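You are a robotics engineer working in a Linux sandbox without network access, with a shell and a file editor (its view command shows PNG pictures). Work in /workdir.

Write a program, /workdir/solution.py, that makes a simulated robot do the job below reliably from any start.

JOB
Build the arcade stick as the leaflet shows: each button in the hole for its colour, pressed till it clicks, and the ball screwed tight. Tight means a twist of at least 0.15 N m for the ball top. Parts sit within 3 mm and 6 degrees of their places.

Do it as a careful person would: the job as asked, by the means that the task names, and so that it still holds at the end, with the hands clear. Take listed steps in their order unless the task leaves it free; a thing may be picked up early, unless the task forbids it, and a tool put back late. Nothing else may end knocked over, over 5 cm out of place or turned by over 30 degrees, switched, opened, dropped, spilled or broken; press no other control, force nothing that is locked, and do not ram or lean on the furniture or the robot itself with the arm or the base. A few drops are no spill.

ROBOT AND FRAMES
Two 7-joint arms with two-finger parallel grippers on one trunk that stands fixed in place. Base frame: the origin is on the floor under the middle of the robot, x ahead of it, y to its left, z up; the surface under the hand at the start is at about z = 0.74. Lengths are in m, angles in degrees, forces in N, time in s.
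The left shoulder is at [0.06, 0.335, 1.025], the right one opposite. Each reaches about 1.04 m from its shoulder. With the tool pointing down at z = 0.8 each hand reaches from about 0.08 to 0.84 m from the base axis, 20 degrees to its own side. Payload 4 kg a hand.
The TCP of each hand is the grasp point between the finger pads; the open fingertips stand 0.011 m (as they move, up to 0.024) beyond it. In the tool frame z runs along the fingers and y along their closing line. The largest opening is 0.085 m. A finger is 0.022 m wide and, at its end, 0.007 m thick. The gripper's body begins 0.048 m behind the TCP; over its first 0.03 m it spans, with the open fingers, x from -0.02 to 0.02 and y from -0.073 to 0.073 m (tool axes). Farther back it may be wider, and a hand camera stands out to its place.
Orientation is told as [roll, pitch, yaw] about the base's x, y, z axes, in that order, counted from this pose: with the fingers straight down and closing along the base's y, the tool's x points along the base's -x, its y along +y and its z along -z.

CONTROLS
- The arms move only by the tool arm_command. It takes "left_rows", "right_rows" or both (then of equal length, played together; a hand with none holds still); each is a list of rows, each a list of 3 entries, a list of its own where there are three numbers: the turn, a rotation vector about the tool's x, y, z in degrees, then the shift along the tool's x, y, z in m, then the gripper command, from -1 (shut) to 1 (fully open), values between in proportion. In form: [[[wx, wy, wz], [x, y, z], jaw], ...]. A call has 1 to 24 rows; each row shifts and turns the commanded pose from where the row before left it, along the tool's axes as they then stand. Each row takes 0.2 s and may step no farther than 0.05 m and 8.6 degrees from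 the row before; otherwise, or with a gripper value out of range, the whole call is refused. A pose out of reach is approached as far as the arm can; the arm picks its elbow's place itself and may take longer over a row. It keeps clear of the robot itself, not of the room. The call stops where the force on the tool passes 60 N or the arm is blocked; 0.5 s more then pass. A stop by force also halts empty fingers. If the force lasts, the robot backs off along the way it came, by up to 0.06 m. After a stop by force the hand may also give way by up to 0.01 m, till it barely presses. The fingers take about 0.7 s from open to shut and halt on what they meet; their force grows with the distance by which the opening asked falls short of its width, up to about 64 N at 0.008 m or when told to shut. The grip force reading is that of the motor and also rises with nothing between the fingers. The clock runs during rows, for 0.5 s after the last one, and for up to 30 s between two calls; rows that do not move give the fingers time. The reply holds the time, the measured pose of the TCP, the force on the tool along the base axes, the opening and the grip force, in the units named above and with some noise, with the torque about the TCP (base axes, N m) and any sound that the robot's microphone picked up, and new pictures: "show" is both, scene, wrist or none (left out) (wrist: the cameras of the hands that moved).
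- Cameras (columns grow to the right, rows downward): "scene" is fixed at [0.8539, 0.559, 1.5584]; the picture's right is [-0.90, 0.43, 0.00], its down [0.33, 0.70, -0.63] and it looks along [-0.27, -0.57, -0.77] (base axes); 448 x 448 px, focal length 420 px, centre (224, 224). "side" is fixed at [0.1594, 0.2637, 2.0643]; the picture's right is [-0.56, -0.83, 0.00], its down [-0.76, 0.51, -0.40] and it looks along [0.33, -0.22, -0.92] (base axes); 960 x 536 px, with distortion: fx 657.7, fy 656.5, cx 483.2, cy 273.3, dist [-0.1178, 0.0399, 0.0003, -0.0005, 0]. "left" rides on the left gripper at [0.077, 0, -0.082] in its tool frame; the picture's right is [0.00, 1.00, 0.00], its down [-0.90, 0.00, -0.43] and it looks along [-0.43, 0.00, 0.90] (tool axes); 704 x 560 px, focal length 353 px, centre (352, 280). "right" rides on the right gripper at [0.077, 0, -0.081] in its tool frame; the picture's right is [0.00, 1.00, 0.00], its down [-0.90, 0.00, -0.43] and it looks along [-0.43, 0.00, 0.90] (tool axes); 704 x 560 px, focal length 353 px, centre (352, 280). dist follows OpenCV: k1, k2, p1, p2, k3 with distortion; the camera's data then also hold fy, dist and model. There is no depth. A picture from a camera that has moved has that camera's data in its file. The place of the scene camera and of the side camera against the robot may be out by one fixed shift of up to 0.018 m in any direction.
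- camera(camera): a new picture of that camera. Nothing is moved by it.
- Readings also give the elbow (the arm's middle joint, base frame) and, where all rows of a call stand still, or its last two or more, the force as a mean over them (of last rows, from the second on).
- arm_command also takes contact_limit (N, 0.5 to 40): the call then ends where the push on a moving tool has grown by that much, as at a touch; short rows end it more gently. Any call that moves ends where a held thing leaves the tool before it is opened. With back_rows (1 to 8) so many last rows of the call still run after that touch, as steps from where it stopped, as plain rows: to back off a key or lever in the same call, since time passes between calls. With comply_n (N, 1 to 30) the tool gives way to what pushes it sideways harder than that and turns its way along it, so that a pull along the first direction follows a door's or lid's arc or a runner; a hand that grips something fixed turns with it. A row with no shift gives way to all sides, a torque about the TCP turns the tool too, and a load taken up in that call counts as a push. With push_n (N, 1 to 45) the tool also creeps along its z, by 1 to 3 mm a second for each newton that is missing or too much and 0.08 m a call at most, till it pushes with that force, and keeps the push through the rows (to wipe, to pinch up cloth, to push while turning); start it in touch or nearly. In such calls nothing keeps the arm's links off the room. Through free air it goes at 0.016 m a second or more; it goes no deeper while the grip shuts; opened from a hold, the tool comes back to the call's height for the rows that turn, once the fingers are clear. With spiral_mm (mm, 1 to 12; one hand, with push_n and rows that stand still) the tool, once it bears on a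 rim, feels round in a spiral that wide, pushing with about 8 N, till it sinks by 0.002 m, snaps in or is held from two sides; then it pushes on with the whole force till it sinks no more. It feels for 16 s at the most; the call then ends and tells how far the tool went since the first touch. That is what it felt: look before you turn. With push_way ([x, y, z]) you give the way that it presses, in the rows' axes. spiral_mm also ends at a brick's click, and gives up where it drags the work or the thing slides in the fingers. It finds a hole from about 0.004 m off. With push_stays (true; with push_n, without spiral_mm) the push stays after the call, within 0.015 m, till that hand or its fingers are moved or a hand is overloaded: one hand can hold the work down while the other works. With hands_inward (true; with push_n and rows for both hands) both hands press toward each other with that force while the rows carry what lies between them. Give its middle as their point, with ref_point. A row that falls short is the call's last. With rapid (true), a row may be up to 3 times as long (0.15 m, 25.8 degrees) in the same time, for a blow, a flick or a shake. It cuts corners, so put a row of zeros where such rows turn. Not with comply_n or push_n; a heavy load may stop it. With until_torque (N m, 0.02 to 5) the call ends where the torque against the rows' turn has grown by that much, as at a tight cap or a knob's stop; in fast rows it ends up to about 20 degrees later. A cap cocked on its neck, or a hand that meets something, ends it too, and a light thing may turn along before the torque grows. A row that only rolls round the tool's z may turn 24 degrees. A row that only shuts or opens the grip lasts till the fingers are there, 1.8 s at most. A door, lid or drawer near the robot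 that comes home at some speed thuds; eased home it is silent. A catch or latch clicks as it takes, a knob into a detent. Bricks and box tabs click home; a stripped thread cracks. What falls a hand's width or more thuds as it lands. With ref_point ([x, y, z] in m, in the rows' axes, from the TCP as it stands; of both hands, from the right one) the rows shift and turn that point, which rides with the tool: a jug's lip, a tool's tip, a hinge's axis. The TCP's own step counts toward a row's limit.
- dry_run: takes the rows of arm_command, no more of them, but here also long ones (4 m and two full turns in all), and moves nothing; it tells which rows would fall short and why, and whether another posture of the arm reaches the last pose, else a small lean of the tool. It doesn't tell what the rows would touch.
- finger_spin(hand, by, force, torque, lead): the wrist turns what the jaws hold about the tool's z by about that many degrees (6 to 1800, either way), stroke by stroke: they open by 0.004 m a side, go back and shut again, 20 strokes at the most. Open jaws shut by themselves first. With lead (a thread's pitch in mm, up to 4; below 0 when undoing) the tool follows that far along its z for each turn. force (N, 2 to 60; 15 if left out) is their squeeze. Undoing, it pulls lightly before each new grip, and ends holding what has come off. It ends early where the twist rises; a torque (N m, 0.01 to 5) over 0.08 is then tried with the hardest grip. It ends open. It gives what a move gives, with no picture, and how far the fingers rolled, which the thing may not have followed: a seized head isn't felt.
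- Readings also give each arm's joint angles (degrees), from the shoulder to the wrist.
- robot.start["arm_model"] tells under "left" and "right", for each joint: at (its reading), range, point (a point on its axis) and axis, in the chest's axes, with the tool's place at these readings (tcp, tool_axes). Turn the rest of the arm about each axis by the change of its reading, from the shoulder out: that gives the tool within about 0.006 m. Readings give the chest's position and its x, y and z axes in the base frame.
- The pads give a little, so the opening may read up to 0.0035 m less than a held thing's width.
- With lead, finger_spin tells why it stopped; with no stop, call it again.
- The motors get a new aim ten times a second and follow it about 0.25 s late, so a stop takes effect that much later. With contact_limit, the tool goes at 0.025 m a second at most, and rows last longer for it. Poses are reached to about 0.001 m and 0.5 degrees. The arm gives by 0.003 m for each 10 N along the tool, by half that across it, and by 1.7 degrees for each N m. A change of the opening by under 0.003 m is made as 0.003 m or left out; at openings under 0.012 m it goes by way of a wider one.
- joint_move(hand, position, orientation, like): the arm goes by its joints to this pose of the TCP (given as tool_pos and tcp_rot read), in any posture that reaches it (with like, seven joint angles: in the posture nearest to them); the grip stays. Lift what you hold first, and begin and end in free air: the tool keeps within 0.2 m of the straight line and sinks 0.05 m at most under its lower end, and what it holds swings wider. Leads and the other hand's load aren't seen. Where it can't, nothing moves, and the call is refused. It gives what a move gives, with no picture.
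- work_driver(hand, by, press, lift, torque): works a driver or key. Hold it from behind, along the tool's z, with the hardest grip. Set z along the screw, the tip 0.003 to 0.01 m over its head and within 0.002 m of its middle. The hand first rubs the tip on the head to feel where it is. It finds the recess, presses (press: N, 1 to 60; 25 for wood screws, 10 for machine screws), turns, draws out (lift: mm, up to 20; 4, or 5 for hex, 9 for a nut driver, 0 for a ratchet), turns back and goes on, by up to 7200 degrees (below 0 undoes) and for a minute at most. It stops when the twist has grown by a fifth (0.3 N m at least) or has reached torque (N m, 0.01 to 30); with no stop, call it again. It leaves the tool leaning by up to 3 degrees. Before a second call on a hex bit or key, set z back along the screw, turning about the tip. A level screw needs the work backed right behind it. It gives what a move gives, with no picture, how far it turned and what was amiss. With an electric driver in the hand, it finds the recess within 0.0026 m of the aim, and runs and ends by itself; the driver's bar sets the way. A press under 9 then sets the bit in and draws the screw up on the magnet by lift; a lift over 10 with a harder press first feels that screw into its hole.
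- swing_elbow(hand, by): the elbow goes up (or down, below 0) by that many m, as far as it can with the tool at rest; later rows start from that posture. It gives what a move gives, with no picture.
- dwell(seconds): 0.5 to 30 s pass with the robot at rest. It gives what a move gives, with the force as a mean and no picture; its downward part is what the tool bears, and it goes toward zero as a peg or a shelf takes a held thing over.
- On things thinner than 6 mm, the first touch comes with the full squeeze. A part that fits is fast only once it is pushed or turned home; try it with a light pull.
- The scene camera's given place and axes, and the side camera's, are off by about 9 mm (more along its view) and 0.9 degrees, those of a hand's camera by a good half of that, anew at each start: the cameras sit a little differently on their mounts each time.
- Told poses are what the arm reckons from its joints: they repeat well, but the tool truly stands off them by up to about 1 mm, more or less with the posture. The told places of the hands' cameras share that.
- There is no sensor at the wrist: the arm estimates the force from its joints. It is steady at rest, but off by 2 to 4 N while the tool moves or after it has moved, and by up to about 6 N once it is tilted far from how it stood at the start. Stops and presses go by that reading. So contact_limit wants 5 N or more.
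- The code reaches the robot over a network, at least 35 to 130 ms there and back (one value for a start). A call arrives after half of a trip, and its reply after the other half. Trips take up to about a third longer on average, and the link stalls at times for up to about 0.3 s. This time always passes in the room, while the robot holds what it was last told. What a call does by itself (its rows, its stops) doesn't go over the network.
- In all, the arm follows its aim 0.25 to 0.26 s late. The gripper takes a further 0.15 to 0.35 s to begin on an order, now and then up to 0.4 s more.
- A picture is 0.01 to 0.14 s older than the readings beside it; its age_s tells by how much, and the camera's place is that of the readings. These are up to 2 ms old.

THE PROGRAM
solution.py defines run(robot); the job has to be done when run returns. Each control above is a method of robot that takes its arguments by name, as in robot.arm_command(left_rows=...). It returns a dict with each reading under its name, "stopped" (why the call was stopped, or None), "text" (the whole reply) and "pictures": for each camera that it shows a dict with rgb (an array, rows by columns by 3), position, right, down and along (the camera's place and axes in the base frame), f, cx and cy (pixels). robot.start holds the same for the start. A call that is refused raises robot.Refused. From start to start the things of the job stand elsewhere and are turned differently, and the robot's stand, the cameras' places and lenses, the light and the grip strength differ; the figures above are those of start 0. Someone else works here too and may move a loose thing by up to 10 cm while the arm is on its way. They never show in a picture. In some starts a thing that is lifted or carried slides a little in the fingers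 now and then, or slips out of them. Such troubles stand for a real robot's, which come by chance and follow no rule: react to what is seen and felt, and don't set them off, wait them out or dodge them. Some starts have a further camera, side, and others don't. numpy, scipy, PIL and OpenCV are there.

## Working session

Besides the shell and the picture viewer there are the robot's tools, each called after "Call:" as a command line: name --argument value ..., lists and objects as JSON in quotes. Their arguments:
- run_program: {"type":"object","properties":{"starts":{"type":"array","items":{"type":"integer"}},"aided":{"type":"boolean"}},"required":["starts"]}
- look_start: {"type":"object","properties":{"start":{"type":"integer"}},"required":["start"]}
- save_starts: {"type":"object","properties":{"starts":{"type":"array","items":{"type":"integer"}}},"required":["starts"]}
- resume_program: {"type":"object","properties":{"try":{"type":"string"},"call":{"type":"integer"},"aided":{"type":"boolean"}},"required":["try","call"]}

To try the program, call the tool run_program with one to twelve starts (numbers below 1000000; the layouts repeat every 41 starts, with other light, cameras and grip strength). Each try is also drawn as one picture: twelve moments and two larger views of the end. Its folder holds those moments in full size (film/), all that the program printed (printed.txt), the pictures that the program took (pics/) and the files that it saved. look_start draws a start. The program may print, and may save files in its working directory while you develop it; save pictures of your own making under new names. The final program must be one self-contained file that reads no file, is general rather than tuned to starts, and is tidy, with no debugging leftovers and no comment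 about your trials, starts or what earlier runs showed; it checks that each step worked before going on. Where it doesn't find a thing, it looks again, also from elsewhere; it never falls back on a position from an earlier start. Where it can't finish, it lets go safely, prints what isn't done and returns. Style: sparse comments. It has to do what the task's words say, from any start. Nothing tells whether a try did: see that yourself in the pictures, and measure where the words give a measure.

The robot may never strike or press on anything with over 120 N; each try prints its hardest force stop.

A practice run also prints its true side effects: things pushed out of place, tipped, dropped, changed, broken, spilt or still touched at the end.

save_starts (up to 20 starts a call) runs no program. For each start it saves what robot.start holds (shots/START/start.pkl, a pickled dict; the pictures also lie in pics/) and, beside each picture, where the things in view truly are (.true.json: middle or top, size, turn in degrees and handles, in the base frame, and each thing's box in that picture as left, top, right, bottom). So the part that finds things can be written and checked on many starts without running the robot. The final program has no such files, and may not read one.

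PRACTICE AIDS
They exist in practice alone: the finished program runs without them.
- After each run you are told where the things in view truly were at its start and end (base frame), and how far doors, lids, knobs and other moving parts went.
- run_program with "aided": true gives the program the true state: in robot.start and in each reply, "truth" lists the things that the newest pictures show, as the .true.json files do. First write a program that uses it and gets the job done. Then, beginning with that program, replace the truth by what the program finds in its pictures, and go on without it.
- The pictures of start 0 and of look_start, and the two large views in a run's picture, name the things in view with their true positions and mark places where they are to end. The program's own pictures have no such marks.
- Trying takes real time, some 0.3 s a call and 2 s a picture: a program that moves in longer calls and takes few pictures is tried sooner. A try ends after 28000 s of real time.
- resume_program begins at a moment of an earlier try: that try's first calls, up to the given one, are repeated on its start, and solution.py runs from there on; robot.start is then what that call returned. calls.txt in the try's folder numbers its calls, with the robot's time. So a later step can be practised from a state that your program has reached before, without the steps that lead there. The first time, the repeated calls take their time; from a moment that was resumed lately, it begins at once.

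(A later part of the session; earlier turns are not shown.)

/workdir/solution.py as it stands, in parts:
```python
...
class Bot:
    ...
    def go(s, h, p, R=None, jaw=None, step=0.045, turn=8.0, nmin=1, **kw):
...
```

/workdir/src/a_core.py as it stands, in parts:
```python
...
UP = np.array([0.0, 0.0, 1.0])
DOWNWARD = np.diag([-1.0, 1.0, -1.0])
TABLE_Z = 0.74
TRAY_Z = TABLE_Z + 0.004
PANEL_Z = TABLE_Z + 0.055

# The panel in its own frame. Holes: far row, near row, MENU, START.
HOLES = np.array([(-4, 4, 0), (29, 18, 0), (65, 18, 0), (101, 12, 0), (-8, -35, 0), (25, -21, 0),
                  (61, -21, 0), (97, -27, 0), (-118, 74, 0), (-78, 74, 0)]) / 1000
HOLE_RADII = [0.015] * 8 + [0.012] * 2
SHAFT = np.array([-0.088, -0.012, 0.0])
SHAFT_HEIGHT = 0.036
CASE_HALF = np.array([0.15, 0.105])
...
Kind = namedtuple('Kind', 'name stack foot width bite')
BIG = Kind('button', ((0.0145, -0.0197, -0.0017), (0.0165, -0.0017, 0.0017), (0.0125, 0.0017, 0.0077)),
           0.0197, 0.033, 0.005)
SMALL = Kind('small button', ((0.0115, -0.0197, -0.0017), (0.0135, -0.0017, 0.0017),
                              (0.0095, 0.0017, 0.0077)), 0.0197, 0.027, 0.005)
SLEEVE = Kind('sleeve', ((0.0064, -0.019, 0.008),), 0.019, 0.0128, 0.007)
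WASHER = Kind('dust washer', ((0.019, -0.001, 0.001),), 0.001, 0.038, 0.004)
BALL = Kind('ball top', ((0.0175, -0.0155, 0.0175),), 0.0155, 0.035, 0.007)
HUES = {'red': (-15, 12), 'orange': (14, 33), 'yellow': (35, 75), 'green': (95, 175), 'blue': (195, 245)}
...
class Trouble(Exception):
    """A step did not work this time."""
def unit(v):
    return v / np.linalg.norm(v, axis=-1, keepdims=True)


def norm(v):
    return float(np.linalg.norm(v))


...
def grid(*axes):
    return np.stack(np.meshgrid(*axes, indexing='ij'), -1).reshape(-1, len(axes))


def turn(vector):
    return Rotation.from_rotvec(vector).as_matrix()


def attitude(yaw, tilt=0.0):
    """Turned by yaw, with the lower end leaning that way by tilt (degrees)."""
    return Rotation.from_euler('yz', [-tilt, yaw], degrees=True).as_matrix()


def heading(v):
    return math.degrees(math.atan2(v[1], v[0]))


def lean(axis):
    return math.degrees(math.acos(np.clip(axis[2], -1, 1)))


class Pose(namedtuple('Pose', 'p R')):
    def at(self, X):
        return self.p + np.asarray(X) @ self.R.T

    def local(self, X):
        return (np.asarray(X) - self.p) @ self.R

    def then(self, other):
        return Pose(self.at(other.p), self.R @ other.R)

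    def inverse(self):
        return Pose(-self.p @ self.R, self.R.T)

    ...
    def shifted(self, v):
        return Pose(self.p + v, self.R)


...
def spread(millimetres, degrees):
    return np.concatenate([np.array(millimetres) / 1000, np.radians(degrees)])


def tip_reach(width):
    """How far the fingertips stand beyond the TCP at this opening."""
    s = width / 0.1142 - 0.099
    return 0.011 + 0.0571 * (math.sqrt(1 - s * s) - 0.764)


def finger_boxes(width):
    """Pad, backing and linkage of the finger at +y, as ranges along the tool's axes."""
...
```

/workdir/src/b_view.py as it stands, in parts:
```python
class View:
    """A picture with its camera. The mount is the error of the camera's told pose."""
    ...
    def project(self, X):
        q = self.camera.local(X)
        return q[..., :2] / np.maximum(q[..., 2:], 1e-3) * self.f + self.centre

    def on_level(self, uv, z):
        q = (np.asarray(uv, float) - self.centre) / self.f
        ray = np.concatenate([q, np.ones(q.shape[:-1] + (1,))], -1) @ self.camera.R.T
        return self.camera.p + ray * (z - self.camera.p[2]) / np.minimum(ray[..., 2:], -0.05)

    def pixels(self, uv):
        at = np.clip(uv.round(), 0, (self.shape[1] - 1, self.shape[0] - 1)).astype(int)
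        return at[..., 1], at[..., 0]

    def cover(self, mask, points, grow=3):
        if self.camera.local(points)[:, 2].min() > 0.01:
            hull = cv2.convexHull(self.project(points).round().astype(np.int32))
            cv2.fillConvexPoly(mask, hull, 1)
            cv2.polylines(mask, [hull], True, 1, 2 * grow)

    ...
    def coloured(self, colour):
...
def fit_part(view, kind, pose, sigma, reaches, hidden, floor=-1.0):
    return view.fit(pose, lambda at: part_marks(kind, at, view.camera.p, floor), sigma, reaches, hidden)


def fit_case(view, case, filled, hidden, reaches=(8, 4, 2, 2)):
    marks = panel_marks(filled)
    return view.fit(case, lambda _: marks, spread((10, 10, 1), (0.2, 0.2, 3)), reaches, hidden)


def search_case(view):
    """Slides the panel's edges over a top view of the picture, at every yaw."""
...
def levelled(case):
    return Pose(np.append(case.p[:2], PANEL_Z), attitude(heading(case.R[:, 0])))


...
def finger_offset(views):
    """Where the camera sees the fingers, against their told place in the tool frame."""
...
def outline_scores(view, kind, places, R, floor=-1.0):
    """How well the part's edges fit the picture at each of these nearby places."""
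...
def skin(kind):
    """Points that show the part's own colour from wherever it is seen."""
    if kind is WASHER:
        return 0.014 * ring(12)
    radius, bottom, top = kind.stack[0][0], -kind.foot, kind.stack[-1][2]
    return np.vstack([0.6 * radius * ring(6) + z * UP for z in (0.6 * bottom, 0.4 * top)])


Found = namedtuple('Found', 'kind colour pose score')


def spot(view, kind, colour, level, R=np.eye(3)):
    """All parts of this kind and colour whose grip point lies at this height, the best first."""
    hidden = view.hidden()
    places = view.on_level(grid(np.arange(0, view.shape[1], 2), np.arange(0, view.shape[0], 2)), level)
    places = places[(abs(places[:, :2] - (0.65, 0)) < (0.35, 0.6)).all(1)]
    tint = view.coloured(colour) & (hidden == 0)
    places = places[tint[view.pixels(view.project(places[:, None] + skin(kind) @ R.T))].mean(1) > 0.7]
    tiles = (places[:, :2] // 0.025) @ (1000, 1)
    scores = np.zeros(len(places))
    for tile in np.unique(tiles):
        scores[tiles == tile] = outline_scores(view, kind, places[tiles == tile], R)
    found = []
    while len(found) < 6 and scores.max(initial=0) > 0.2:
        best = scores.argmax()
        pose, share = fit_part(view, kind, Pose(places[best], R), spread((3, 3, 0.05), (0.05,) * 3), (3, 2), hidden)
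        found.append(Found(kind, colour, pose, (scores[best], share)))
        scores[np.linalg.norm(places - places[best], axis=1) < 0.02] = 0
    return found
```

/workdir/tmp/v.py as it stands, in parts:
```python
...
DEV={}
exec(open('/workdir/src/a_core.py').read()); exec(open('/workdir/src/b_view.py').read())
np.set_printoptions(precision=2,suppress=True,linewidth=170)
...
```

```bash
cd /workdir; cat > src/c_arm.py <<'E'
class Arm:
    """One arm with its gripper and camera. Poses are those of the fingers as the camera sees them."""

    def __init__(self, robot, name):
        self.robot, self.name = robot, name
        self.side = 1 if name == 'left' else -1
        self.shoulder = np.array([0.06, 0.335 * self.side, 1.025])
        self.mount, self.offset = np.zeros(6), Pose(np.zeros(3), np.eye(3))
        self.reply, self.sounds = robot.start, []
        self.opening = OPEN
        self.aim = self.pose

    def reading(self, what):
        return self.reply[f'{self.name}_{what}']

    @property
    def pose(self):
        R = Rotation.from_euler('xyz', self.reading('tcp_rot'), degrees=True).as_matrix() @ DOWNWARD
        return Pose(np.array(self.reading('tool_pos')), R).then(self.offset)

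    @property
    def width(self):
        return self.reading('width')

    def take(self, reply):
        self.reply = reply
        self.sounds += re.findall(r'heard:([^\n]*)', reply['text'])
        dev_reply(self)  #DEV

    def bearing(self, point):
        return heading(point - self.shoulder)

    def yaws(self, point):
        """Yaws that keep the last joint within its range and the camera on the robot's side."""
        return self.bearing(point) + self.side * np.arange(15, 126, 5)

    def reaches(self, pose):
        return norm(pose.at((0, 0, -0.3095)) - self.shoulder) < 0.722

    def rows_to(self, pose, step):
        start, end = (each.then(self.offset.inverse()) for each in (self.aim, pose))
        spin = Rotation.from_matrix(start.R.T @ end.R).as_rotvec()
        n = max(1, math.ceil(norm(end.p - start.p) / step), math.ceil(math.degrees(norm(spin)) / 8.3))
        self.aim = pose
        return [[np.degrees(spin / n).tolist(), ((end.p - start.p) / n @ start.R @ turn(spin * k / n)).tolist(),
                 2 * self.opening / OPEN - 1] for k in range(n)]

    def attempt(self, *poses, step=0.04, **options):
        """Goes through the poses; tells whether nothing stopped the arm."""
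        rows = [row for pose in poses for row in self.rows_to(pose, step)]
        for k in range(0, len(rows), 24):
            self.take(self.robot.arm_command(**{f'{self.name}_rows': rows[k:k + 24]}, **options))
            if self.reply['stopped']:
                self.aim = self.pose
                return False
        return True

    def move(self, *poses, step=0.04):
        """Goes through free air."""
        if not self.attempt(*poses, step=step):
            raise Trouble(f'the {self.name} arm was stopped: {self.reply["stopped"]}')
        if norm(self.pose.p - self.aim.p) > 0.008:
            self.aim = self.pose
            raise Trouble(f'the {self.name} arm fell short')

    def rise(self, height):
        """Straight up till the TCP is this high, and drawn in where that is out of reach."""
        if self.aim.p[2] < height - 0.002:
            way = [self.aim.shifted(UP * min(0.03, height - self.aim.p[2]))]
            top = self.aim.shifted(UP * (height - self.aim.p[2]))
            while not self.reaches(top):
                top = top.shifted(0.003 * unit((self.shoulder - top.p) * (1, 1, 0)))
            self.move(*way, top, step=0.025)

    def travel(self, pose):
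        self.rise(min(CARRY_Z, pose.p[2]))
        self.move(pose)

    def grip(self, opening):
        self.opening = min(max(opening, 0.0), OPEN)
        self.attempt(self.aim)

    def look(self, tag=''):
        self.attempt(self.aim, self.aim)
        picture = self.robot.camera(camera=self.name)['pictures'][self.name]
        dev_look(self, picture, tag)  #DEV
        return View(picture, self.pose, self.width, self.mount)

    def vantage(self, point, height, twist=20):
        """A pose from which the camera sees the point, leaning only as far as the reach needs."""
        bearing = self.bearing(point)
        for tilt in range(0, 50, 5):
            R = attitude(bearing, tilt) @ attitude(self.side * twist) @ DOWNWARD
            pose = Pose(point - R @ (-0.01, 0, height), R)
            if self.reaches(pose):
                break
        return pose

    def park(self):
        self.rise(CARRY_Z)
        self.opening = OPEN
        self.move(Pose(np.array([0.45, 0.36 * self.side, 1.0]), attitude(20 * self.side) @ DOWNWARD))


def gripper_points(width):
    """Points on what may touch first: pads, backings, linkages and the camera's body."""
    finger = [grid(np.linspace(*xs, 5), np.linspace(*ys, 3), zs[1] - np.array([0, 0.007, 0.015]))
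              for xs, ys, zs in finger_boxes(width)[:2]]
    tip = tip_reach(width)
    finger += [grid((-0.014, 0, 0.014), [width / 2 + 0.022], [tip - 0.036]),
               grid((-0.02, 0, 0.02), (0.045, 0.07), [tip - 0.06]),
               grid((0.06, 0.08, 0.1), (0.008, 0.03, 0.05), [-0.07])]
    finger = np.vstack(finger)
    return np.vstack([finger, finger * (1, -1, 1)])


def gaps(points, parts, case):
    """Sideways and upward distance of each point from the case and from each cylinder of the parts."""
    sideways = [(abs(case.local(points)[:, :2]) - CASE_HALF).max(1)]
    upward = [points[:, 2] - case.p[2]]
    for kind, pose in parts:
        apart = np.linalg.norm(points[:, :2] - pose.p[:2], axis=1)
        for radius, _, top in kind.stack:
            sideways.append(apart - radius)
            upward.append(points[:, 2] - pose.p[2] - top)
    return np.array(sideways), np.array(upward)


def gripping(kind, point, yaw, tilt):
    """The tool's pose that has the part between its pads, toward their lower corner."""
    R = attitude(yaw, tilt) @ DOWNWARD
    return Pose(point - R @ (0.01 * math.sin(math.radians(tilt)), 0, tip_reach(kind.width) - kind.bite), R)


def at_carry_height(pose):
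    return pose.shifted(UP * (CARRY_Z - pose.p[2]))


E
cat > src/d_job.py <<'E'
Step = namedtuple('Step', 'kind colour hole hand')
STEPS = ([Step(SMALL, 'white', 8, 'left'), Step(SMALL, 'orange', 9, 'left')]
         + [Step(BIG, colour, hole, 'right') for hole, colour in
            enumerate(('blue', 'yellow', 'green', 'red', 'green', 'red', 'blue', 'yellow'))]
         + [Step(SLEEVE, 'black', None, 'left'), Step(WASHER, 'black', None, 'left'), Step(BALL, 'red', None, 'left')])

# Height of a part's foot over the panel once it is in place.
SEATS = {BIG: -0.018, SMALL: -0.018, SLEEVE: 0.0, WASHER: 0.0, BALL: 0.027}
POST = Kind('shaft', ((0.012, 0, SHAFT_HEIGHT),), 0, 0.009, 0)

Plan = namedtuple('Plan', 'cost part tilt pick_yaw place_yaw')


class Job:
    def __init__(self, robot):
        self.robot = robot
        self.arms = {name: Arm(robot, name) for name in ('left', 'right')}
        self.case = None
        self.done = []
        self.held = None

    def seat(self, step, above=0.0):
        place = SHAFT if step.hole is None else HOLES[step.hole]
        return self.case.at(place) + UP * (SEATS[step.kind] + step.kind.foot + above)

    def fitted(self):
        return [(POST, Pose(self.case.at(SHAFT), np.eye(3)))] + [
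            (step.kind, Pose(self.seat(step), np.eye(3))) for step in self.done]

    # Looking

    def find_case(self, arm):
        for x, y in ((0.65, 0.05), (0.62, -0.05), (0.62, 0.15), (0.75, 0.05), (0.52, 0.05)):
            arm.travel(arm.vantage(np.array([x, y, PANEL_Z]), 0.25, 35))
            view = arm.look('case')
            case, share = fit_case(view, search_case(view), [step.hole for step in self.done], view.hidden())
            note('case', case.p, heading(case.R[:, 0]), share)  #DEV
            if share > 0.55:
                self.case = levelled(case)
                return
        raise Trouble('the case was not found')

    def calibrate(self, arm):
        for _ in range(3):
            views = []
            for height, twist in ((0.2, 20), (0.13, 75), (0.15, 135), (0.11, 25)):
                arm.travel(arm.vantage(self.case.p, height, twist))
                views.append(arm.look('calib'))
            mount, case, share = calibrate(views, self.case)
            if share > 0.75:
                offset = Pose(finger_offset(views), np.eye(3))
                arm.mount, arm.offset, arm.aim, self.case = mount, offset, arm.aim.then(offset), case
                note('calib', case.p, heading(case.R[:, 0]), share, mount[:3] * 1000, np.degrees(mount[3:]), offset.p * 1000, DEV['fingers'])  #DEV
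                return
            self.find_case(arm)
        raise Trouble('the panel could not be measured')

    def track_case(self, view, parts=()):
        hidden = view.hidden(self.fitted() + list(parts))
        case, share = fit_case(view, self.case, [step.hole for step in self.done], hidden)
        note('  track', (case.p - self.case.p) * 1000, share)  #DEV
        if share < 0.5:
            raise Trouble('the case is not where it was')
        self.case = case

    def loose_parts(self, view, hand):
        wanted = {(step.kind, step.colour) for step in STEPS if step.hand == hand and step not in self.done}
        found = []
        for kind, colour in wanted:
            level = TRAY_Z + kind.foot + (0.012 if kind is WASHER else 0)
            found += spot(view, kind, colour, level, self.case)
        parts = []
        for part in sorted(found, key=lambda part: -part.score):
            if all(norm(part.pose.p[:2] - other.pose.p[:2]) > 0.022 for other in parts):
                parts.append(part)
        return parts

    # Planning

    def room(self, step, tool):
        """How far the tool can go down from this pose, with room to let go."""
        points = tool.at(np.vstack([gripper_points(step.kind.width + extra) for extra in (0, 0.004)]))
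        sideways, upward = gaps(points, self.fitted(), self.case)
        return upward[sideways < 0.001].min(initial=1.0) - 0.001

    def plan(self, arm, step, part, others):
        kind, seat = step.kind, self.seat(step)
        fingers = gripper_points(kind.width + SPARE)
        plans = []
        for tilt in range(0, 41, 4):
            picks, places = [], []
            for k, yaw in enumerate(arm.yaws(part.pose.p)):
                tool = gripping(kind, part.pose.p, yaw, tilt)
                if arm.reaches(at_carry_height(tool)):
                    clear = np.maximum(*gaps(tool.at(fingers), others + self.fitted(), self.case)).min()
                    picks.append((3000 * max(0, 0.004 - clear) + 0.05 * k, yaw))
            for k, yaw in enumerate(arm.yaws(seat)):
                tool = gripping(kind, seat, yaw, tilt)
                swung = gripping(kind, seat, yaw + arm.side * (STROKE if kind is BALL else 0), tilt)
                if arm.reaches(at_carry_height(tool)) and arm.reaches(at_carry_height(swung)):
                    short = -self.room(step, tool) if step.hole is not None else 0
                    places.append((80000 * max(0, short - 0.006) ** 2 + 0.05 * k, yaw))
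            if picks and places:
                plans.append(Plan(min(picks)[0] + min(places)[0] + 0.12 * tilt, part, tilt, min(picks)[1], min(places)[1]))
        return plans

    # Handling

    def fetch(self, arm, step):
        kind = step.kind
        arm.opening = OPEN
        for dx, dy, height in ((0, 0, 0.19), (0.05, 0.05, 0.15), (-0.05, -0.05, 0.15), (0, 0.08, 0.25)):
            arm.travel(arm.vantage(np.array([0.66 + dx, arm.side * (0.3 + dy) + 0.03, TRAY_Z]), height))
            parts = self.loose_parts(arm.look('survey'), arm.name)
            note('  seen', ' '.join('%s/%s(%.3f,%.3f)%.2f' % (p.kind.name[:3], p.colour[:3], *p.pose.p[:2], p.score) for p in parts))  #DEV
            plans = [plan for part in parts if (part.kind, part.colour) == step[:2]
                     for plan in self.plan(arm, step, part, [(p.kind, p.pose) for p in parts if p is not part])]
            if plans:
                break
        else:
            raise Trouble('it was not found within reach')
        plan = min(plans, key=lambda plan: plan.cost)
        point = plan.part.pose.p
        note('  plan', plan.cost, plan.tilt, plan.pick_yaw, plan.place_yaw)  #DEV
        arm.opening = kind.width + SPARE
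        arm.travel(at_carry_height(gripping(kind, point, plan.pick_yaw, plan.tilt)))
        near = [part for part in spot(arm.look('pre'), kind, step.colour, point[2], self.case)
                if norm(part.pose.p - point) < 0.008]
        if not near:
            raise Trouble('it is no longer where it was')
        note('  near', (near[0].pose.p - point) * 1000, near[0].score)  #DEV
        part = Pose(near[0].pose.p, attitude(plan.pick_yaw))
        tool = gripping(kind, part.p, plan.pick_yaw, plan.tilt)
        arm.move(tool.shifted(UP * 0.03), step=0.025)
        if not self.descend(arm, tool, 8):
            raise Trouble('the fingers met something')
        arm.grip(kind.width - SQUEEZE)
        note('  grip', arm.width, arm.reading('gripper_force'), arm.reading('wrist_force'))  #DEV
        self.held = arm.pose.inverse().then(part)
        self.check_hold(arm, kind)
        arm.move(arm.aim.shifted(UP * 0.024), step=0.008)
        arm.rise(CARRY_Z)
        self.check_hold(arm, kind)
        return plan

    def descend(self, arm, tool, limit):
        correction = (arm.aim.p - arm.pose.p) * (0.7, 0.7, 0)
        return arm.attempt(tool.shifted(correction), step=0.005, contact_limit=limit)

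    def check_hold(self, arm, kind):
        if abs(arm.width - kind.width) > 0.0035:
            self.held = None
            raise Trouble('it is not between the fingers')

    def measure_held(self, view, kind, floor=-1.0):
        hidden = view.hidden(fingers=False)
        sigma = spread((2, 1, 2), (0.5, 6 if kind is not BALL else 0.01, 0.01))
        part, share = fit_part(view, kind, view.tool.then(self.held), sigma, (6, 3, 2, 1.5), hidden, floor)
        change = view.tool.then(self.held).inverse().then(part)
        note('  held', change.p * 1000, Rotation.from_matrix(change.R).as_rotvec(degrees=True)[:2], share)  #DEV
        self.held = view.tool.inverse().then(part)
        return part

    def holding(self, step, yaw, foot):
        """The tool's pose that has the held part upright over its place, its foot this high over the panel."""
        return Pose(self.seat(step, foot - SEATS[step.kind]), attitude(yaw)).then(self.held.inverse())

    def insert(self, arm, step, yaw):
        kind = step.kind
        rim = SHAFT_HEIGHT if step.hole is None else 0.0
        arm.move(at_carry_height(self.holding(step, yaw, rim)))
        self.check_hold(arm, kind)
        view = arm.look('high')
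        self.track_case(view, [(kind, self.measure_held(view, kind))])
        for _ in range(4):
            arm.move(self.holding(step, yaw, rim + 0.008), step=0.015)
            view = arm.look('low')
            self.track_case(view, [(kind, self.measure_held(view, kind))])
            bias = np.zeros(3)
            errors = []  #DEV
            for height in (0.006, 0.0045, 0.003, 0.002, 0.0012):
                arm.move(self.holding(step, yaw, rim + height).shifted(bias))
                error = self.seat(step, rim + height - SEATS[kind]) - arm.pose.then(self.held).at(-kind.foot * UP) - kind.foot * UP
                bias += error * 0.8
                errors.append(error[:3] * 1000)  #DEV
            lowest = max(rim - self.room(step, self.holding(step, yaw, rim)), SEATS[kind] + 0.002)
            free = arm.attempt(self.holding(step, yaw, lowest).shifted(bias), step=0.003, contact_limit=7)
            view = arm.look('in')
            foot = arm.pose.then(self.held).at(-kind.foot * UP) - self.case.at(SHAFT if step.hole is None else HOLES[step.hole])
            note('  err', *errors); note('  in', free, 'lowest', lowest * 1000, 'foot', foot * 1000, arm.reading('wrist_force'))  #DEV
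            self.check_hold(arm, kind)
            if kind is BALL:
                return
            before = self.held
            self.measure_held(view, kind, self.case.p[2] if step.hole is not None else -1)
            self.held = before
            if foot[2] < (-0.003 if step.hole is not None else 0.022):
                return
        raise Trouble('it did not go in')

    def release(self, arm, kind):
        arm.grip(kind.width + 0.004)
        self.held = None
        arm.move(arm.aim.shifted(UP * 0.03), step=0.01)

    def press(self, arm, step):
        cap = self.seat(step) + UP * step.kind.stack[-1][2]
        yaw = arm.yaws(cap)[0]
        for tilt in range(0, 41, 4):
            R = attitude(yaw, tilt) @ DOWNWARD
            corner = np.array([0.009 if tilt else 0, 0, tip_reach(0)])
            tool = Pose(cap - R @ corner, R)
            if arm.reaches(tool.shifted(UP * 0.045)):
                break
        arm.opening = 0.0
        arm.move(tool.shifted(UP * 0.04))
        view = arm.look('placed')
        self.track_case(view, [(step.kind, Pose(self.seat(step), R @ DOWNWARD))])
        part, share = fit_part(view, step.kind, Pose(self.seat(step), np.eye(3)), spread((0.5, 0.5, 3), (3, 3, 0.01)),
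                               (8, 4, 2, 1.5), view.hidden(), self.case.p[2] + 0.0005)
        note('  placed', (part.p - self.seat(step)) * 1000, lean(part.R[:, 2]), share, arm.sounds)  #DEV
        arm.move(tool.shifted(UP * 0.015), step=0.015)
        arm.attempt(tool.shifted(-UP * 0.004), step=0.003, contact_limit=6)
        touch = arm.pose
        way = unit(R[2, 2] * -R[:, 2] - UP)
        log = []  #DEV
        for depth in np.arange(0.004, 0.018, 0.002):
            arm.attempt(touch.shifted(way * depth), step=0.002)
            log.append((arm.reading('wrist_force')[2], round((arm.pose.p[2] - tool.p[2]) * 1000, 1)))  #DEV
            if any('snap' in sound for sound in arm.sounds) or arm.reading('wrist_force')[2] > 47:
                break
        note('  press', tilt, (touch.p - tool.p) * 1000, log, arm.sounds)  #DEV
        arm.move(tool.shifted(UP * 0.04), step=0.01)

    def screw(self, arm, step):
        arm.take(self.robot.finger_spin(hand=arm.name, by=1800, force=20, torque=0.3, lead=1.0))
        note('  spin', arm.reply['stopped'], arm.reply.get('fingers rolled'))  #DEV
        arm.aim, arm.opening, self.held = arm.pose, OPEN, None
        arm.grip(0.05)

    def build(self):
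        left, right = self.arms['left'], self.arms['right']
        right.park()
        self.find_case(left)
        self.calibrate(left)
        active, measured = left, [left]
        for step in STEPS:
            arm = self.arms[step.hand]
            if arm is not active:
                active.park()
                active = arm
            if arm not in measured:
                self.calibrate(arm)
                measured.append(arm)
            for _ in range(3):
                try:
                    note('STEP', step.kind.name, step.colour, step.hole, 't', arm.reply['clock'], 'call', DEV['calls'])  #DEV
                    plan = self.fetch(arm, step)
                    arm.sounds.clear()
                    self.insert(arm, step, plan.place_yaw)
                    if step.kind is BALL:
                        self.screw(arm, step)
                    else:
                        self.release(arm, step.kind)
                    if step.hole is not None:
                        self.press(arm, step)
                    self.done.append(step)
                    break
                except Trouble as trouble:
                    note('TROUBLE', trouble)  #DEV
                    arm.rise(CARRY_Z)
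                    if self.held is not None:
                        raise
        active.park()


def run(robot):
    job = Job(robot)
    try:
        job.build()
    except Trouble as trouble:
        print('Not done:', trouble)
E
python - <<'E'
s=open('/workdir/src/a_core.py').read()
s=s.replace("PANEL_Z = TABLE_Z + 0.055\n","PANEL_Z = TABLE_Z + 0.055\nCARRY_Z = PANEL_Z + 0.088\nOPEN = 0.085\nSPARE = 0.008\nSQUEEZE = 0.006\nSTROKE = 50\n")
open('/workdir/src/a_core.py','w').write(s)
s=open('/workdir/src/b_view.py').read()
a=s.index('def spot')
s=s[:a]+'''def spot(view, kind, colour, level, case, R=np.eye(3)):
    """All parts of this kind and colour beside the case whose grip point lies at this height."""
    hidden = view.hidden()
    view.cover(hidden, case.at(grid(*[(-half, half) for half in CASE_HALF], (TABLE_Z - PANEL_Z, 0))), 1)
    places = view.on_level(grid(np.arange(0, view.shape[1], 2), np.arange(0, view.shape[0], 2)), level)
    places = places[(abs(places[:, :2] - (0.65, 0)) < (0.3, 0.6)).all(1)]
    tint = view.coloured(colour) & (hidden == 0)
    places = places[tint[view.pixels(view.project(places[:, None] + skin(kind) @ R.T))].mean(1) > 0.7]
    tiles = (places[:, :2] // 0.025) @ (1000, 1)
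    scores = np.zeros(len(places))
    for tile in np.unique(tiles):
        scores[tiles == tile] = outline_scores(view, kind, places[tiles == tile], R)
    found = []
    for _ in range(6):
        if scores.max(initial=0) < 0.3:
            break
        best = scores.argmax()
        pose, share = fit_part(view, kind, Pose(places[best], R), spread((3, 3, 0.05), (0.05,) * 3), (3, 2), hidden)
        score = outline_scores(view, kind, pose.p[None], R)[0] + share
        if score > LEAST[colour]:
            found.append(Found(kind, colour, pose, score))
        scores[np.linalg.norm(places - places[best], axis=1) < 0.02] = 0
    return sorted(found, key=lambda part: -part.score)


'''
s=s.replace("Found = namedtuple","LEAST = {'white': 0.85, 'black': 1.3, **dict.fromkeys(HUES, 0.95)}\nFound = namedtuple")
open('/workdir/src/b_view.py','w').write(s)
E
cat > src/dev.py <<'E'
import pickle
DEV = {'calls': 0, 'looks': 0}
np.set_printoptions(precision=2, suppress=True, linewidth=200)
def note(*a):
    with open('my_log.txt', 'a') as f:
        print(*[('%.2f' % x if isinstance(x, float) else np.array2string(x, precision=4 if abs(x).max() < 1.2 and x.size == 3 and x[2] > 0.7 else 2, floatmode='fixed') if isinstance(x, np.ndarray) else x) for x in a], file=f)
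def dev_reply(arm):
    DEV['calls'] += 1
    r = arm.reply
    with open('my_calls.txt', 'a') as f:
        extra = [l[:200] for l in r['text'].split('\n') if not l.startswith(('clock', 'left_', 'right_', 'chest', 'truth', 'left joints', 'right joints'))]
        print(DEV['calls'], r['clock'], arm.name[0], arm.reading('tool_pos'), arm.reading('tcp_rot'), 'e', (arm.pose.p - arm.aim.p) * 1000, 'F', arm.reading('wrist_force'), arm.reading('wrist_torque'), 'w', arm.width, arm.reading('gripper_force'), arm.reading('joint angles'), arm.reading('elbow'), extra, file=f)
def dev_look(arm, picture, tag):
    DEV['calls'] += 1; DEV['looks'] += 1
    job = DEV.get('job')
    p = dict(picture); p['rgb'] = cv2.imencode('.png', np.ascontiguousarray(picture['rgb']))[1]
    state = dict(case=job.case and tuple(job.case), held=job.held and tuple(job.held), done=[STEPS.index(s) for s in job.done], hand=arm.name, call=DEV['calls'])
    pickle.dump((p, tuple(arm.pose), arm.width, arm.mount, state), open('my_%03d_%s.pkl' % (DEV['looks'], tag), 'wb'))
    note(' look', DEV['looks'], tag)


E
sed -i "s/^    job = Job(robot)$/    job = Job(robot)\n    DEV['job'] = job  #DEV/" src/d_job.py
cat > build.sh <<'E'
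#!/bin/bash
# ./build.sh [final]
cd /workdir
if [ "$1" = final ]; then cat src/[a-c]_*.py src/d_*.py | grep -v '#DEV$' > solution.py
else cat src/a_*.py src/dev.py src/[b-d]_*.py > solution.py; fi
python -m py_compile solution.py && wc -l solution.py
E
chmod +x build.sh; ./build.sh
```

```text
879 solution.py
```

Call:
run_program --starts '[0,7]'

```text
start 0: the program ran to its end; ended at 660 s after 562 calls; force stops 0; side effects: none; picture: runs/008_start0/film.png
truly, at the start (base frame, m): arcade stick middle [0.602, 0.032, 0.785], turned 15.0 degrees; shaft sleeve middle [0.657, 0.409, 0.757], turned 90.0 degrees; dust washer middle [0.657, 0.349, 0.757], turned 90.0 degrees; arcade button middle [0.607, -0.298, 0.758], turned -103.0 degrees; arcade button middle [0.55, -0.175, 0.758], turned 90.0 degrees; arcade button middle [0.681, -0.162, 0.758], turned -158.0 degrees; arcade button middle [0.55, -0.24, 0.758], turned 90.0 degrees; arcade button middle [0.55, -0.305, 0.758], turned 90.0 degrees; arcade button middle [0.618, -0.209, 0.758], turned -133.0 degrees; arcade button middle [0.683, -0.313, 0.758], turned -15.0 degrees; arcade button middle [0.68, -0.24, 0.758], turned 90.0 degrees; small arcade button middle [0.577, 0.412, 0.758], turned 90.0 degrees; small arcade button middle [0.619, 0.276, 0.758], turned 9.0 degrees; ball top middle [0.682, 0.293, 0.76], turned 7.0 degrees; lever parts tray middle [0.617, 0.354, 0.75], turned -90.0 degrees; bottom letter boxes door middle [0.547, -0.556, 1.07], turned to 0.0 degrees (shut 0.0, open 105.0)
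truly, at the end (base frame, m): arcade stick middle [0.602, 0.033, 0.785], turned 14.0 degrees; shaft sleeve middle [0.52, -0.001, 0.808], turned 45.0 degrees; dust washer middle [0.52, -0.001, 0.796], turned 50.0 degrees; arcade button middle [0.667, 0.027, 0.792], turned -121.0 degrees; arcade button middle [0.703, 0.031, 0.792], turned 56.0 degrees; arcade button middle [0.661, 0.066, 0.792], turned -140.0 degrees; arcade button middle [0.697, 0.069, 0.791], turned 114.0 degrees; arcade button middle [0.603, -0.004, 0.792], turned 61.0 degrees; arcade button middle [0.632, 0.018, 0.791], turned -151.0 degrees; arcade button middle [0.598, 0.035, 0.792], turned 17.0 degrees; arcade button middle [0.627, 0.058, 0.8], turned 112.0 degrees; small arcade button middle [0.47, 0.075, 0.791], turned 45.0 degrees; small arcade button middle [0.508, 0.085, 0.792], turned -15.0 degrees; ball top middle [0.52, -0.001, 0.84], turned -46.0 degrees; bottom letter boxes door middle [0.547, -0.556, 1.07], turned to 0.0 degrees (shut 0.0, open 105.0); network plug middle [0.566, -0.388, 0.746], turned 90.0 degrees
truly, parts that move: bottom letter boxes door turns from 0 (shut) to 105 (open) degrees: 0 at the start, 0 to 0 on the way, 0 at the end

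start 7: the program ran to its end; ended at 149 s after 127 calls; force stops 0; side effects: none; picture: runs/008_start7/film.png
truly, at the start (base frame, m): arcade stick middle [0.569, -0.014, 0.785], turned -8.0 degrees; shaft sleeve middle [0.627, 0.354, 0.757], turned 94.0 degrees; dust washer middle [0.631, 0.294, 0.757], turned 94.0 degrees; arcade button middle [0.657, -0.358, 0.758], turned -102.0 degrees; arcade button middle [0.55, -0.225, 0.758], turned 90.0 degrees; arcade button middle [0.701, -0.212, 0.758], turned -83.0 degrees; arcade button middle [0.552, -0.279, 0.758], turned -103.0 degrees; arcade button middle [0.596, -0.363, 0.758], turned 50.0 degrees; arcade button middle [0.615, -0.29, 0.758], turned 90.0 degrees; arcade button middle [0.615, -0.225, 0.758], turned 90.0 degrees; arcade button middle [0.68, -0.29, 0.758], turned 90.0 degrees; small arcade button middle [0.547, 0.351, 0.758], turned 94.0 degrees; small arcade button middle [0.577, 0.301, 0.758], turned 115.0 degrees; ball top middle [0.604, 0.215, 0.76], turned -73.0 degrees; lever parts tray middle [0.59, 0.296, 0.75], turned -86.0 degrees; bottom letter boxes door middle [0.547, -0.606, 1.07], turned to 0.0 degrees (shut 0.0, open 105.0)
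truly, at the end (base frame, m): arcade stick middle [0.569, -0.014, 0.785], turned -8.0 degrees; shaft sleeve middle [0.627, 0.354, 0.757], turned 94.0 degrees; dust washer middle [0.631, 0.294, 0.757], turned 94.0 degrees; arcade button middle [0.657, -0.358, 0.758], turned -102.0 degrees; arcade button middle [0.55, -0.225, 0.758], turned 90.0 degrees; arcade button middle [0.701, -0.212, 0.758], turned -83.0 degrees; arcade button middle [0.552, -0.279, 0.758], turned -103.0 degrees; arcade button middle [0.596, -0.363, 0.758], turned 50.0 degrees; arcade button middle [0.615, -0.29, 0.758], turned 90.0 degrees; arcade button middle [0.615, -0.225, 0.758], turned 90.0 degrees; arcade button middle [0.68, -0.29, 0.758], turned 90.0 degrees; small arcade button middle [0.462, 0.075, 0.791], turned 63.0 degrees; small arcade button middle [0.502, 0.07, 0.792], turned 93.0 degrees; ball top middle [0.604, 0.215, 0.76], turned -73.0 degrees; button tray middle [0.615, -0.29, 0.744], turned -90.0 degrees; blue network lead middle [0.698, -0.46, 0.743]
truly, parts that move: bottom letter boxes door turns from 0 (shut) to 105 (open) degrees: 0 at the start, 0 to 0 on the way, 0 at the end
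Not done: the right arm fell short
```

```bash
cd /workdir; grep -v '^ look' runs/008_start0/my_log.txt | cut -c1-330
```

```text
case [0.6054 0.0327 0.7957] 14.62 0.98
calib [0.6015 0.0320 0.7950] 14.53 0.98 [-1.11 -1.39 -0.95] [0.41 0.16 0.18] [ 0.43 -0.37 -0.04] 1.00
STEP small button white 8 t 17.60 call 16
  seen dus/bla(0.656,0.349)1.89 sle/bla(0.656,0.409)1.82 bal/red(0.681,0.293)1.52 sma/ora(0.619,0.276)1.28 sma/whi(0.576,0.412)1.27
  plan 0.00 0 23.51 -17.56
  near [ 0.25 -0.30 -0.00] 1.28
  grip 0.03 31.90 [0.3, -0.7, 0.1]
  held [ 1.02 -0.36 -1.01] [0.06 1.26] 0.67
  track [ 0.43  0.19 -0.23] 1.00
  held [ 0.61 -0.32 -0.74] [ 0.12 -1.51] 0.61
  track [ 0.16 -0.43 -0.30] 0.88
  err [-0.04 -0.02  1.42] [-0.33 -0.16 -0.38] [ 0.2685 -0.6624  0.7174] [-0.47 -0.08 -0.48] [-0.13  0.54  0.12]
  in True lowest -14.60 foot [  0.13   0.36 -14.72] [0.3, 0.7, 0.4]
  held [ 0.36  0.06 -1.09] [0.02 2.52] 0.69
  track [0.06 0.23 0.07] 0.99
  placed [-0.03  0.18  0.22] 0.12 0.79 []
  press 0 [0.88 0.53 1.49] [(8.9, np.float64(1.3)), (12.4, np.float64(1.3)), (16.2, np.float64(1.2)), (20.1, np.float64(1.2)), (23.8, np.float64(1.1)), (27.8, np.float64(1.0)), (31.5, np.float64(0.9))] []
STEP small button orange 9 t 61.20 call 56
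  seen dus/bla(0.656,0.349)1.92 sle/bla(0.656,0.409)1.78 sma/ora(0.618,0.276)1.38 bal/red(0.682,0.293)1.23
  plan 0.00 0 8.93 -14.25
  near [-0.12  0.47 -0.00] 1.40
  grip 0.03 30.30 [-0.1, 0.4, 0.2]
  held [ 1.34 -0.37 -1.20] [0.04 0.96] 0.64
  track [-0.33 -0.08  0.36] 1.00
  held [ 0.00  0.12 -0.58] [-0.07 -0.17] 0.64
  track [ 0.02 -0.20 -0.26] 0.99
  err [-0.08 -0.33  0.53] [ 0.22 -0.33 -0.17] [-0.11  0.45 -0.07] [-0.38  0.27 -0.17] [ 0.32 -0.13 -0.07]
  in True lowest -14.36 foot [ -0.02   0.03 -14.53] [0.8, 0.2, 1.2]
  held [ 0.08 -0.09 -0.27] [0.03 0.10] 0.62
  track [-0.08 -0.02  0.07] 1.00
  placed [0.2802 0.2568 0.7287] 0.86 0.84 []
  press 0 [0.45 0.14 1.39] [(8.5, np.float64(1.2)), (12.2, np.float64(1.2)), (15.9, np.float64(1.1)), (19.4, np.float64(1.1)), (23.2, np.float64(1.0)), (26.7, np.float64(0.9)), (28.7, np.float64(0.9))] []
calib [0.6043 0.0321 0.7950] 14.23 0.89 [-2.32 -1.62  6.54] [ 0.50 -0.11  0.28] [-1.23  0.51  1.39] 1.00
STEP button blue 0 t 122.10 call 111
  seen but/blu(0.684,-0.313)1.45 but/red(0.552,-0.240)1.42 but/yel(0.682,-0.240)1.41 but/gre(0.683,-0.163)1.39 but/yel(0.552,-0.174)1.38 but/blu(0.608,-0.298)1.34 but/gre(0.551,-0.306)1.28 but/red(0.620,-0.208)1.27
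  plan 0.00 0 -13.02 19.44
  near [ 0.46  0.25 -0.00] 1.30
  grip 0.03 31.10 [-0.3, 0.6, -1.1]
  held [ 1.40  0.10 -2.29] [-0.25 -0.34] 0.49
  track [-0.30  0.45 -0.20] 0.97
  held [-0.51 -0.14  0.07] [0.07 2.30] 0.58
  track [-0.08  0.00  0.04] 0.99
  err [ 2.59 -0.19  2.13] [ 0.69 -0.69  0.33] [-0.41  0.21 -0.17] [-0.31  0.01 -0.17] [ 0.69 -0.09 -0.37]
  in True lowest -13.88 foot [  0.31   0.29 -14.13] [0.1, 1.0, -0.3]
  held [ 0.52  0.16 -0.90] [ 0.09 -0.67] 0.56
  track [ 0.16  0.08 -0.08] 0.96
  placed [ 0.54 -0.05  0.19] 1.35 0.81 []
  press 0 [-2.26  1.48  0.21] [(6.1, np.float64(0.1)), (9.1, np.float64(0.0)), (11.4, np.float64(0.0)), (14.2, np.float64(-0.1)), (16.9, np.float64(-0.1)), (19.9, np.float64(-0.2)), (22.2, np.float64(-0.2))] []
STEP button yellow 1 t 165.50 call 151
  seen but/yel(0.681,-0.241)1.45 but/red(0.552,-0.240)1.44 but/blu(0.608,-0.298)1.42 but/gre(0.682,-0.163)1.39 but/yel(0.552,-0.175)1.39 but/red(0.620,-0.209)1.31 but/gre(0.551,-0.306)1.20
  plan 0.00 0 -6.35 19.63
  near [ 0.09  0.59 -0.00] 1.39
  grip 0.03 31.00 [-0.9, 1.5, 0.3]
  held [ 1.42  0.08 -1.59] [-0.00 -0.12] 0.54
  track [-0.12  0.07  0.04] 0.97
  held [ 0.74 -0.08 -1.05] [-0.07 -1.53] 0.51
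  track [-0.03  0.00  0.04] 0.96
  err [-0.06  0.76 -0.00] [-0.26 -0.54 -0.00] [-0.56  0.46 -0.10] [0.34 0.16 0.10] [ 0.14  0.06 -0.20]
  in False lowest -15.31 foot [-0.24  0.14 -3.10] [-0.5, 0.6, -0.5]
  held [-0.68 -0.02 -0.03] [0.04 6.29] 0.65
  track [0.01 0.10 0.17] 0.97
  placed [-0.27  0.00 -2.12] 1.13 0.26 []
  press 0 [ 1.30  0.03 12.35] [(4.6, np.float64(12.0)), (7.4, np.float64(11.9)), (10.0, np.float64(11.9)), (12.6, np.float64(11.9)), (15.2, np.float64(11.9)), (17.6, np.float64(11.9)), (20.3, np.float64(11.9))] []
STEP button green 2 t 211.50 call 192
  seen but/gre(0.683,-0.163)1.41 but/yel(0.552,-0.174)1.40 but/blu(0.608,-0.298)1.40 but/red(0.552,-0.240)1.36 but/red(0.620,-0.208)1.25
  plan 0.48 4 0.45 18.66
  near [ 0.04  0.82 -0.00] 1.37
  grip 0.03 30.90 [-1.1, 0.8, -0.3]
  held [ 0.77  0.05 -0.82] [-0.09  1.72] 0.62
  track [0.19 0.14 0.22] 0.99
  held [ 0.38  0.14 -1.51] [-0.05  2.52] 0.68
  track [-0.31  0.25 -0.13] 0.97
  err [1.38 0.29 0.38] [ 0.48 -0.11  0.58] [ 0.11 -0.13 -0.33] [ 0.38  0.19 -0.02] [-0.52  0.49  0.68]
  in True lowest -13.82 foot [  0.22   0.61 -13.58] [-0.9, -0.3, -1.1]
  held [ 0.37 -0.29  0.18] [-0.02 -2.23] 0.57
  track [ 0.09 -0.17  0.14] 0.99
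  placed [ 0.35  0.13 -0.12] 0.63 0.80 []
  press 8 [-0.66 -0.55  0.54] [(4.2, np.float64(0.4)), (6.3, np.float64(0.4)), (9.0, np.float64(0.3)), (11.5, np.float64(0.3)), (14.0, np.float64(0.2)), (16.3, np.float64(0.2)), (18.8, np.float64(0.2))] []
STEP button red 3 t 255.00 call 233
  seen but/red(0.552,-0.240)1.51 but/blu(0.608,-0.298)1.39 but/yel(0.552,-0.174)1.38 but/red(0.620,-0.208)1.26 but/gre(0.554,-0.306)0.97
  plan 1.44 12 -4.01 17.34
  near [ 0.22 -0.29 -0.01] 1.44
  grip 0.03 31.50 [-2.9, -0.2, -0.7]
  held [ 1.27  0.70 -1.59] [-0.05  2.05] 0.57
  track [0.12 0.10 0.09] 0.99
  held [-0.20  0.10  0.15] [-0.06  1.04] 0.64
  track [0.05 0.20 0.03] 0.91
  err [ 1.43 -0.54  0.04] [ 0.1000 -0.3190  0.9543] [-0.09 -0.07 -1.15] [ 0.08 -0.15  0.16] [-0.02 -0.25  0.06]
  in True lowest -12.82 foot [  0.20   0.62 -12.95] [-0.4, 0.6, -1.7]
  held [ 0.72 -0.06 -0.91] [0.01 0.19] 0.58
  track [0.06 0.10 0.21] 0.95
  placed [0.50 0.32 0.27] 0.89 0.72 []
  press 12 [-0.91  1.47  0.39] [(6.3, np.float64(0.4)), (7.6, np.float64(0.4)), (9.8, np.float64(0.3)), (12.5, np.float64(0.2)), (14.8, np.float64(0.4)), (17.1, np.float64(0.3)), (18.2, np.float64(-0.8))] [' snap']
STEP button green 4 t 298.60 call 274
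  seen but/blu(0.608,-0.298)1.43 but/yel(0.552,-0.174)1.38 but/red(0.620,-0.208)1.31
  seen but/red(0.621,-0.208)1.29 but/blu(0.609,-0.299)1.21
  seen but/yel(0.552,-0.175)1.41 but/gre(0.551,-0.305)1.40 but/blu(0.608,-0.298)1.38 but/red(0.619,-0.209)1.37
  plan 0.55 0 -11.51 -38.61
  near [ 0.36 -0.53 -0.00] 1.30
  grip 0.03 29.60 [-0.3, 0.9, 0.0]
  held [ 1.33  0.48 -2.81] [-0.19 -0.55] 0.58
  track [ 0.08 -1.36 -0.83] 0.98
  held [-0.31  0.34 -0.24] [0.02 0.50] 0.60
  track [-0.02  0.18 -0.01] 0.97
  err [ 0.20 -1.69  1.31] [-0.20  0.11 -0.19] [-0.20 -0.19 -0.09] [-0.10 -0.19  0.11] [0.30 0.41 0.11]
  in True lowest -12.94 foot [  0.60  -0.10 -12.70] [1.8, 0.3, 0.0]
  held [ 0.03 -0.29 -0.09] [ 0.00 -1.04] 0.63
  track [-0.03  0.23  0.12] 0.97
  placed [ 0.23  0.38 -0.20] 1.29 0.80 []
  press 0 [-0.37  1.61  0.06] [(4.8, np.float64(-0.0)), (7.7, np.float64(-0.1)), (10.7, np.float64(-0.1)), (13.5, np.float64(-0.1)), (16.3, np.float64(-0.2)), (18.5, np.float64(-0.2)), (22.0, np.float64(-0.1))] []
STEP button red 5 t 350.00 call 321
  seen but/blu(0.608,-0.299)1.40 but/yel(0.552,-0.175)1.37 but/red(0.620,-0.209)1.24
  plan 3.44 16 -2.31 -18.37
  near [-0.62  0.48 -0.01] 1.44
  grip 0.03 31.30 [-1.6, 0.6, 0.8]
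  held [ 1.56 -0.09 -1.60] [0.03 0.95] 0.50
  track [ 0.20 -0.06  0.30] 1.00
  held [-0.58  0.08 -0.13] [-0.08  2.34] 0.58
  track [0.03 0.07 0.06] 0.99
  err [-0.19 -0.11 -1.21] [-0.20  0.03  1.21] [-0.32 -0.04 -0.60] [0.41 0.39 0.29] [0.38 0.06 0.30]
  in True lowest -3.99 foot [ 0.12  0.74 -4.00] [-0.8, 0.1, 0.4]
  held [ 0.05 -0.21  0.07] [-0.04  0.78] 0.63
  track [ 0.17  0.18 -0.62] 0.90
  placed [0.44 0.43 0.32] 1.60 0.80 []
  press 0 [ 0.13 -0.03 -0.30] [(6.5, np.float64(-0.4)), (9.3, np.float64(-0.5)), (11.9, np.float64(-0.5)), (14.7, np.float64(-0.6)), (17.3, np.float64(-0.6)), (18.0, np.float64(-1.6))] [' snap']
STEP button blue 6 t 391.50 call 361
  seen but/yel(0.552,-0.175)1.39 but/blu(0.608,-0.298)1.38
  plan 1.38 4 -11.18 -29.25
  near [ 0.58  0.12 -0.00] 1.38
  grip 0.03 31.10 [-0.2, 1.3, 0.6]
  held [ 0.03 -0.03 -0.39] [ 0.22 -0.90] 0.53
  track [-0.21 -0.25  0.40] 1.00
  held [ 1.19 -0.31 -1.49] [-0.05 -0.45] 0.53
  track [-0.03 -0.05  0.07] 0.98
  err [ 0.17  0.25 -0.28] [ 0.07 -0.05 -0.28] [-0.13 -0.05 -0.28] [-0.13 -0.15  0.12] [ 0.07 -0.15 -0.38]
  in False lowest -13.04 foot [ 0.77 -0.28 -7.32] [0.5, 0.5, -1.3]
  held [-0.09  0.05 -1.32] [0.01 2.08] 0.57
  track [ 0.06  0.30 -0.43] 1.00
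  placed [0.23 0.34 0.30] 1.31 0.76 []
  press 4 [-0.20 -0.40  0.04] [(4.8, np.float64(0.0)), (7.3, np.float64(-0.1)), (8.7, np.float64(-0.1)), (11.1, np.float64(-0.1)), (13.9, np.float64(-0.2)), (15.5, np.float64(-0.2)), (18.5, np.float64(-0.2))] []
STEP button yellow 7 t 434.30 call 402
  seen but/yel(0.552,-0.174)1.39
  plan 2.38 16 3.09 -30.47
  near [-0.56 -0.44 -0.01] 1.44
  grip 0.03 31.30 [-0.2, -0.4, 0.5]
  held [ 1.14  0.61 -1.44] [-0.29  2.97] 0.58
  track [ 0.1855 -0.2590  0.7326] 1.00
  held [ 0.65  0.33 -0.68] [-0.03  0.01] 0.66
  track [0.07 0.43 0.19] 0.98
  err [ 1.22 -0.09 -0.35] [-0.08  0.41  0.15] [-0.28 -0.59  0.25] [0.12 0.31 0.45] [ 0.22  0.21 -0.55]
  in True lowest -11.10 foot [  0.08   0.09 -10.85] [-3.5, -0.3, 0.8]
  held [ 0.02 -0.30 -0.33] [ 0.07 -0.32] 0.55
  track [-0.35  0.03 -0.49] 1.00
  placed [0.43 0.47 0.45] 1.22 0.78 []
  press 12 [-0.85 -0.24 -0.02] [(5.6, np.float64(-0.0)), (6.8, np.float64(-0.0)), (9.1, np.float64(-0.1)), (11.7, np.float64(-0.1)), (14.0, np.float64(-0.2)), (16.4, np.float64(-0.2)), (18.8, np.float64(-0.3))] []
STEP sleeve black None t 107.90 call 445
  seen dus/bla(0.656,0.349)1.90 sle/bla(0.656,0.409)1.81 bal/red(0.681,0.293)1.35
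  plan 0.00 0 22.08 -20.99
  near [ 0.20  0.07 -0.00] 1.79
  grip 0.01 30.00 [-0.2, 0.0, 1.1]
  held [ 1.45  0.42 -1.48] [0.06 0.01] 0.80
  track [-2.67 -1.07  0.12] 1.00
  held [ 1.25  0.19 -1.27] [-0.05  3.85] 0.75
  track [ 0.13  0.29 -0.23] 1.00
  err [-0.91 -0.11 -0.09] [-0.22 -0.47  0.41] [ 0.18  0.63 -0.29] [-0.42 -0.17 -0.19] [-0.22  0.43  0.31]
  in True lowest 22.77 foot [ 0.58  0.34 22.79] [1.3, 0.2, 1.2]
  held [ 0.31 -0.21 -0.21] [-0.13  0.56] 0.72
  held [ 0.65 -0.26 -0.30] [-0.01  0.35] 0.78
  track [ 0.16 -0.07  0.25] 1.00
  err [-1.87  0.30 -0.48] [ 0.19 -0.43  0.63] [-0.21 -0.13 -0.37] [0.09 0.57 0.13] [-0.01 -0.33  0.43]
  in True lowest 22.52 foot [ 0.61  0.13 22.97] [-0.4, 1.3, 1.4]
  held [ 1.67 -0.34 -1.63] [-0.02  1.04] 0.66
  held [ 1.27 -0.07 -1.42] [-0.07  0.67] 0.72
  track [ 0.08 -0.01 -0.08] 1.00
  err [-1.78  0.10  0.19] [-0.22 -0.42  0.30] [ 0.38  0.68 -0.30] [-0.39 -0.46 -0.10] [ 0.30  0.23 -0.00]
  in True lowest 21.21 foot [ 1.33 -0.39 21.53] [3.1, 0.5, 1.6]
  held [ 1.14 -0.28 -1.14] [0.01 1.02] 0.68
STEP dust washer black None t 526.60 call 494
  seen dus/bla(0.656,0.349)1.89 bal/red(0.681,0.294)1.45
  plan 0.00 0 16.36 -21.21
  near [ 0.17  0.10 -0.00] 1.89
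  grip 0.04 24.30 [0.2, 0.3, 0.5]
  held [ 0.79  0.02 -0.81] [ 0.08 -2.84] 0.57
  track [-0.21 -0.18 -0.18] 1.00
  held [ 0.66  0.23 -0.71] [ 0.01 -1.04] 0.56
  track [0.02 0.25 0.11] 1.00
  err [-0.98 -0.03 -0.19] [-1.0759 -0.1281  0.9093] [0.8241 0.5719 0.8093] [-1.28 -0.43 -0.79] [ 0.52  0.17 -0.29]
  in False lowest 3.69 foot [-0.12  0.13 24.59] [0.3, -0.8, -0.5]
  held [-0.3172 -0.0343  1.0203] [0.09 1.17] 0.66
  held [-0.3728  0.0875  1.0948] [0.05 1.18] 0.70
  track [-0.09  0.08 -0.03] 1.00
  err [ 0.67 -0.38 -0.01] [ 0.67 -0.18 -0.51] [-0.53  0.62  0.19] [ 0.67 -0.08  0.09] [-0.43  0.42  0.19]
  in True lowest 4.62 foot [ 0.43 -0.02  5.21] [0.0, -0.6, 0.6]
  held [ 0.42 -0.09  0.11] [-0.01 -0.22] 0.70
STEP ball top red None t 565.80 call 532
  seen bal/red(0.681,0.294)1.51
  plan 0.00 0 11.20 -21.22
  near [ 1.25 -0.11 -0.00] 1.50
  grip 0.03 31.00 [0.5, 0.0, -0.1]
  held [ 0.50  0.00 -0.95] [-0.00  0.00] 0.83
  track [-0.07 -0.11 -0.04] 1.00
  held [-0.9647  0.2654  1.1028] [-0.00  0.00] 0.83
  track [0.29 0.10 0.13] 1.00
  err [ 0.74  0.58 -0.31] [ 0.84  0.48 -0.81] [-0.46 -0.32  0.09] [-0.66 -0.12 -0.01] [ 0.78  0.80 -0.61]
  in False lowest 29.00 foot [ 0.24 -0.04 30.41] [0.6, -0.7, 1.1]
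  spin None 740.00
```

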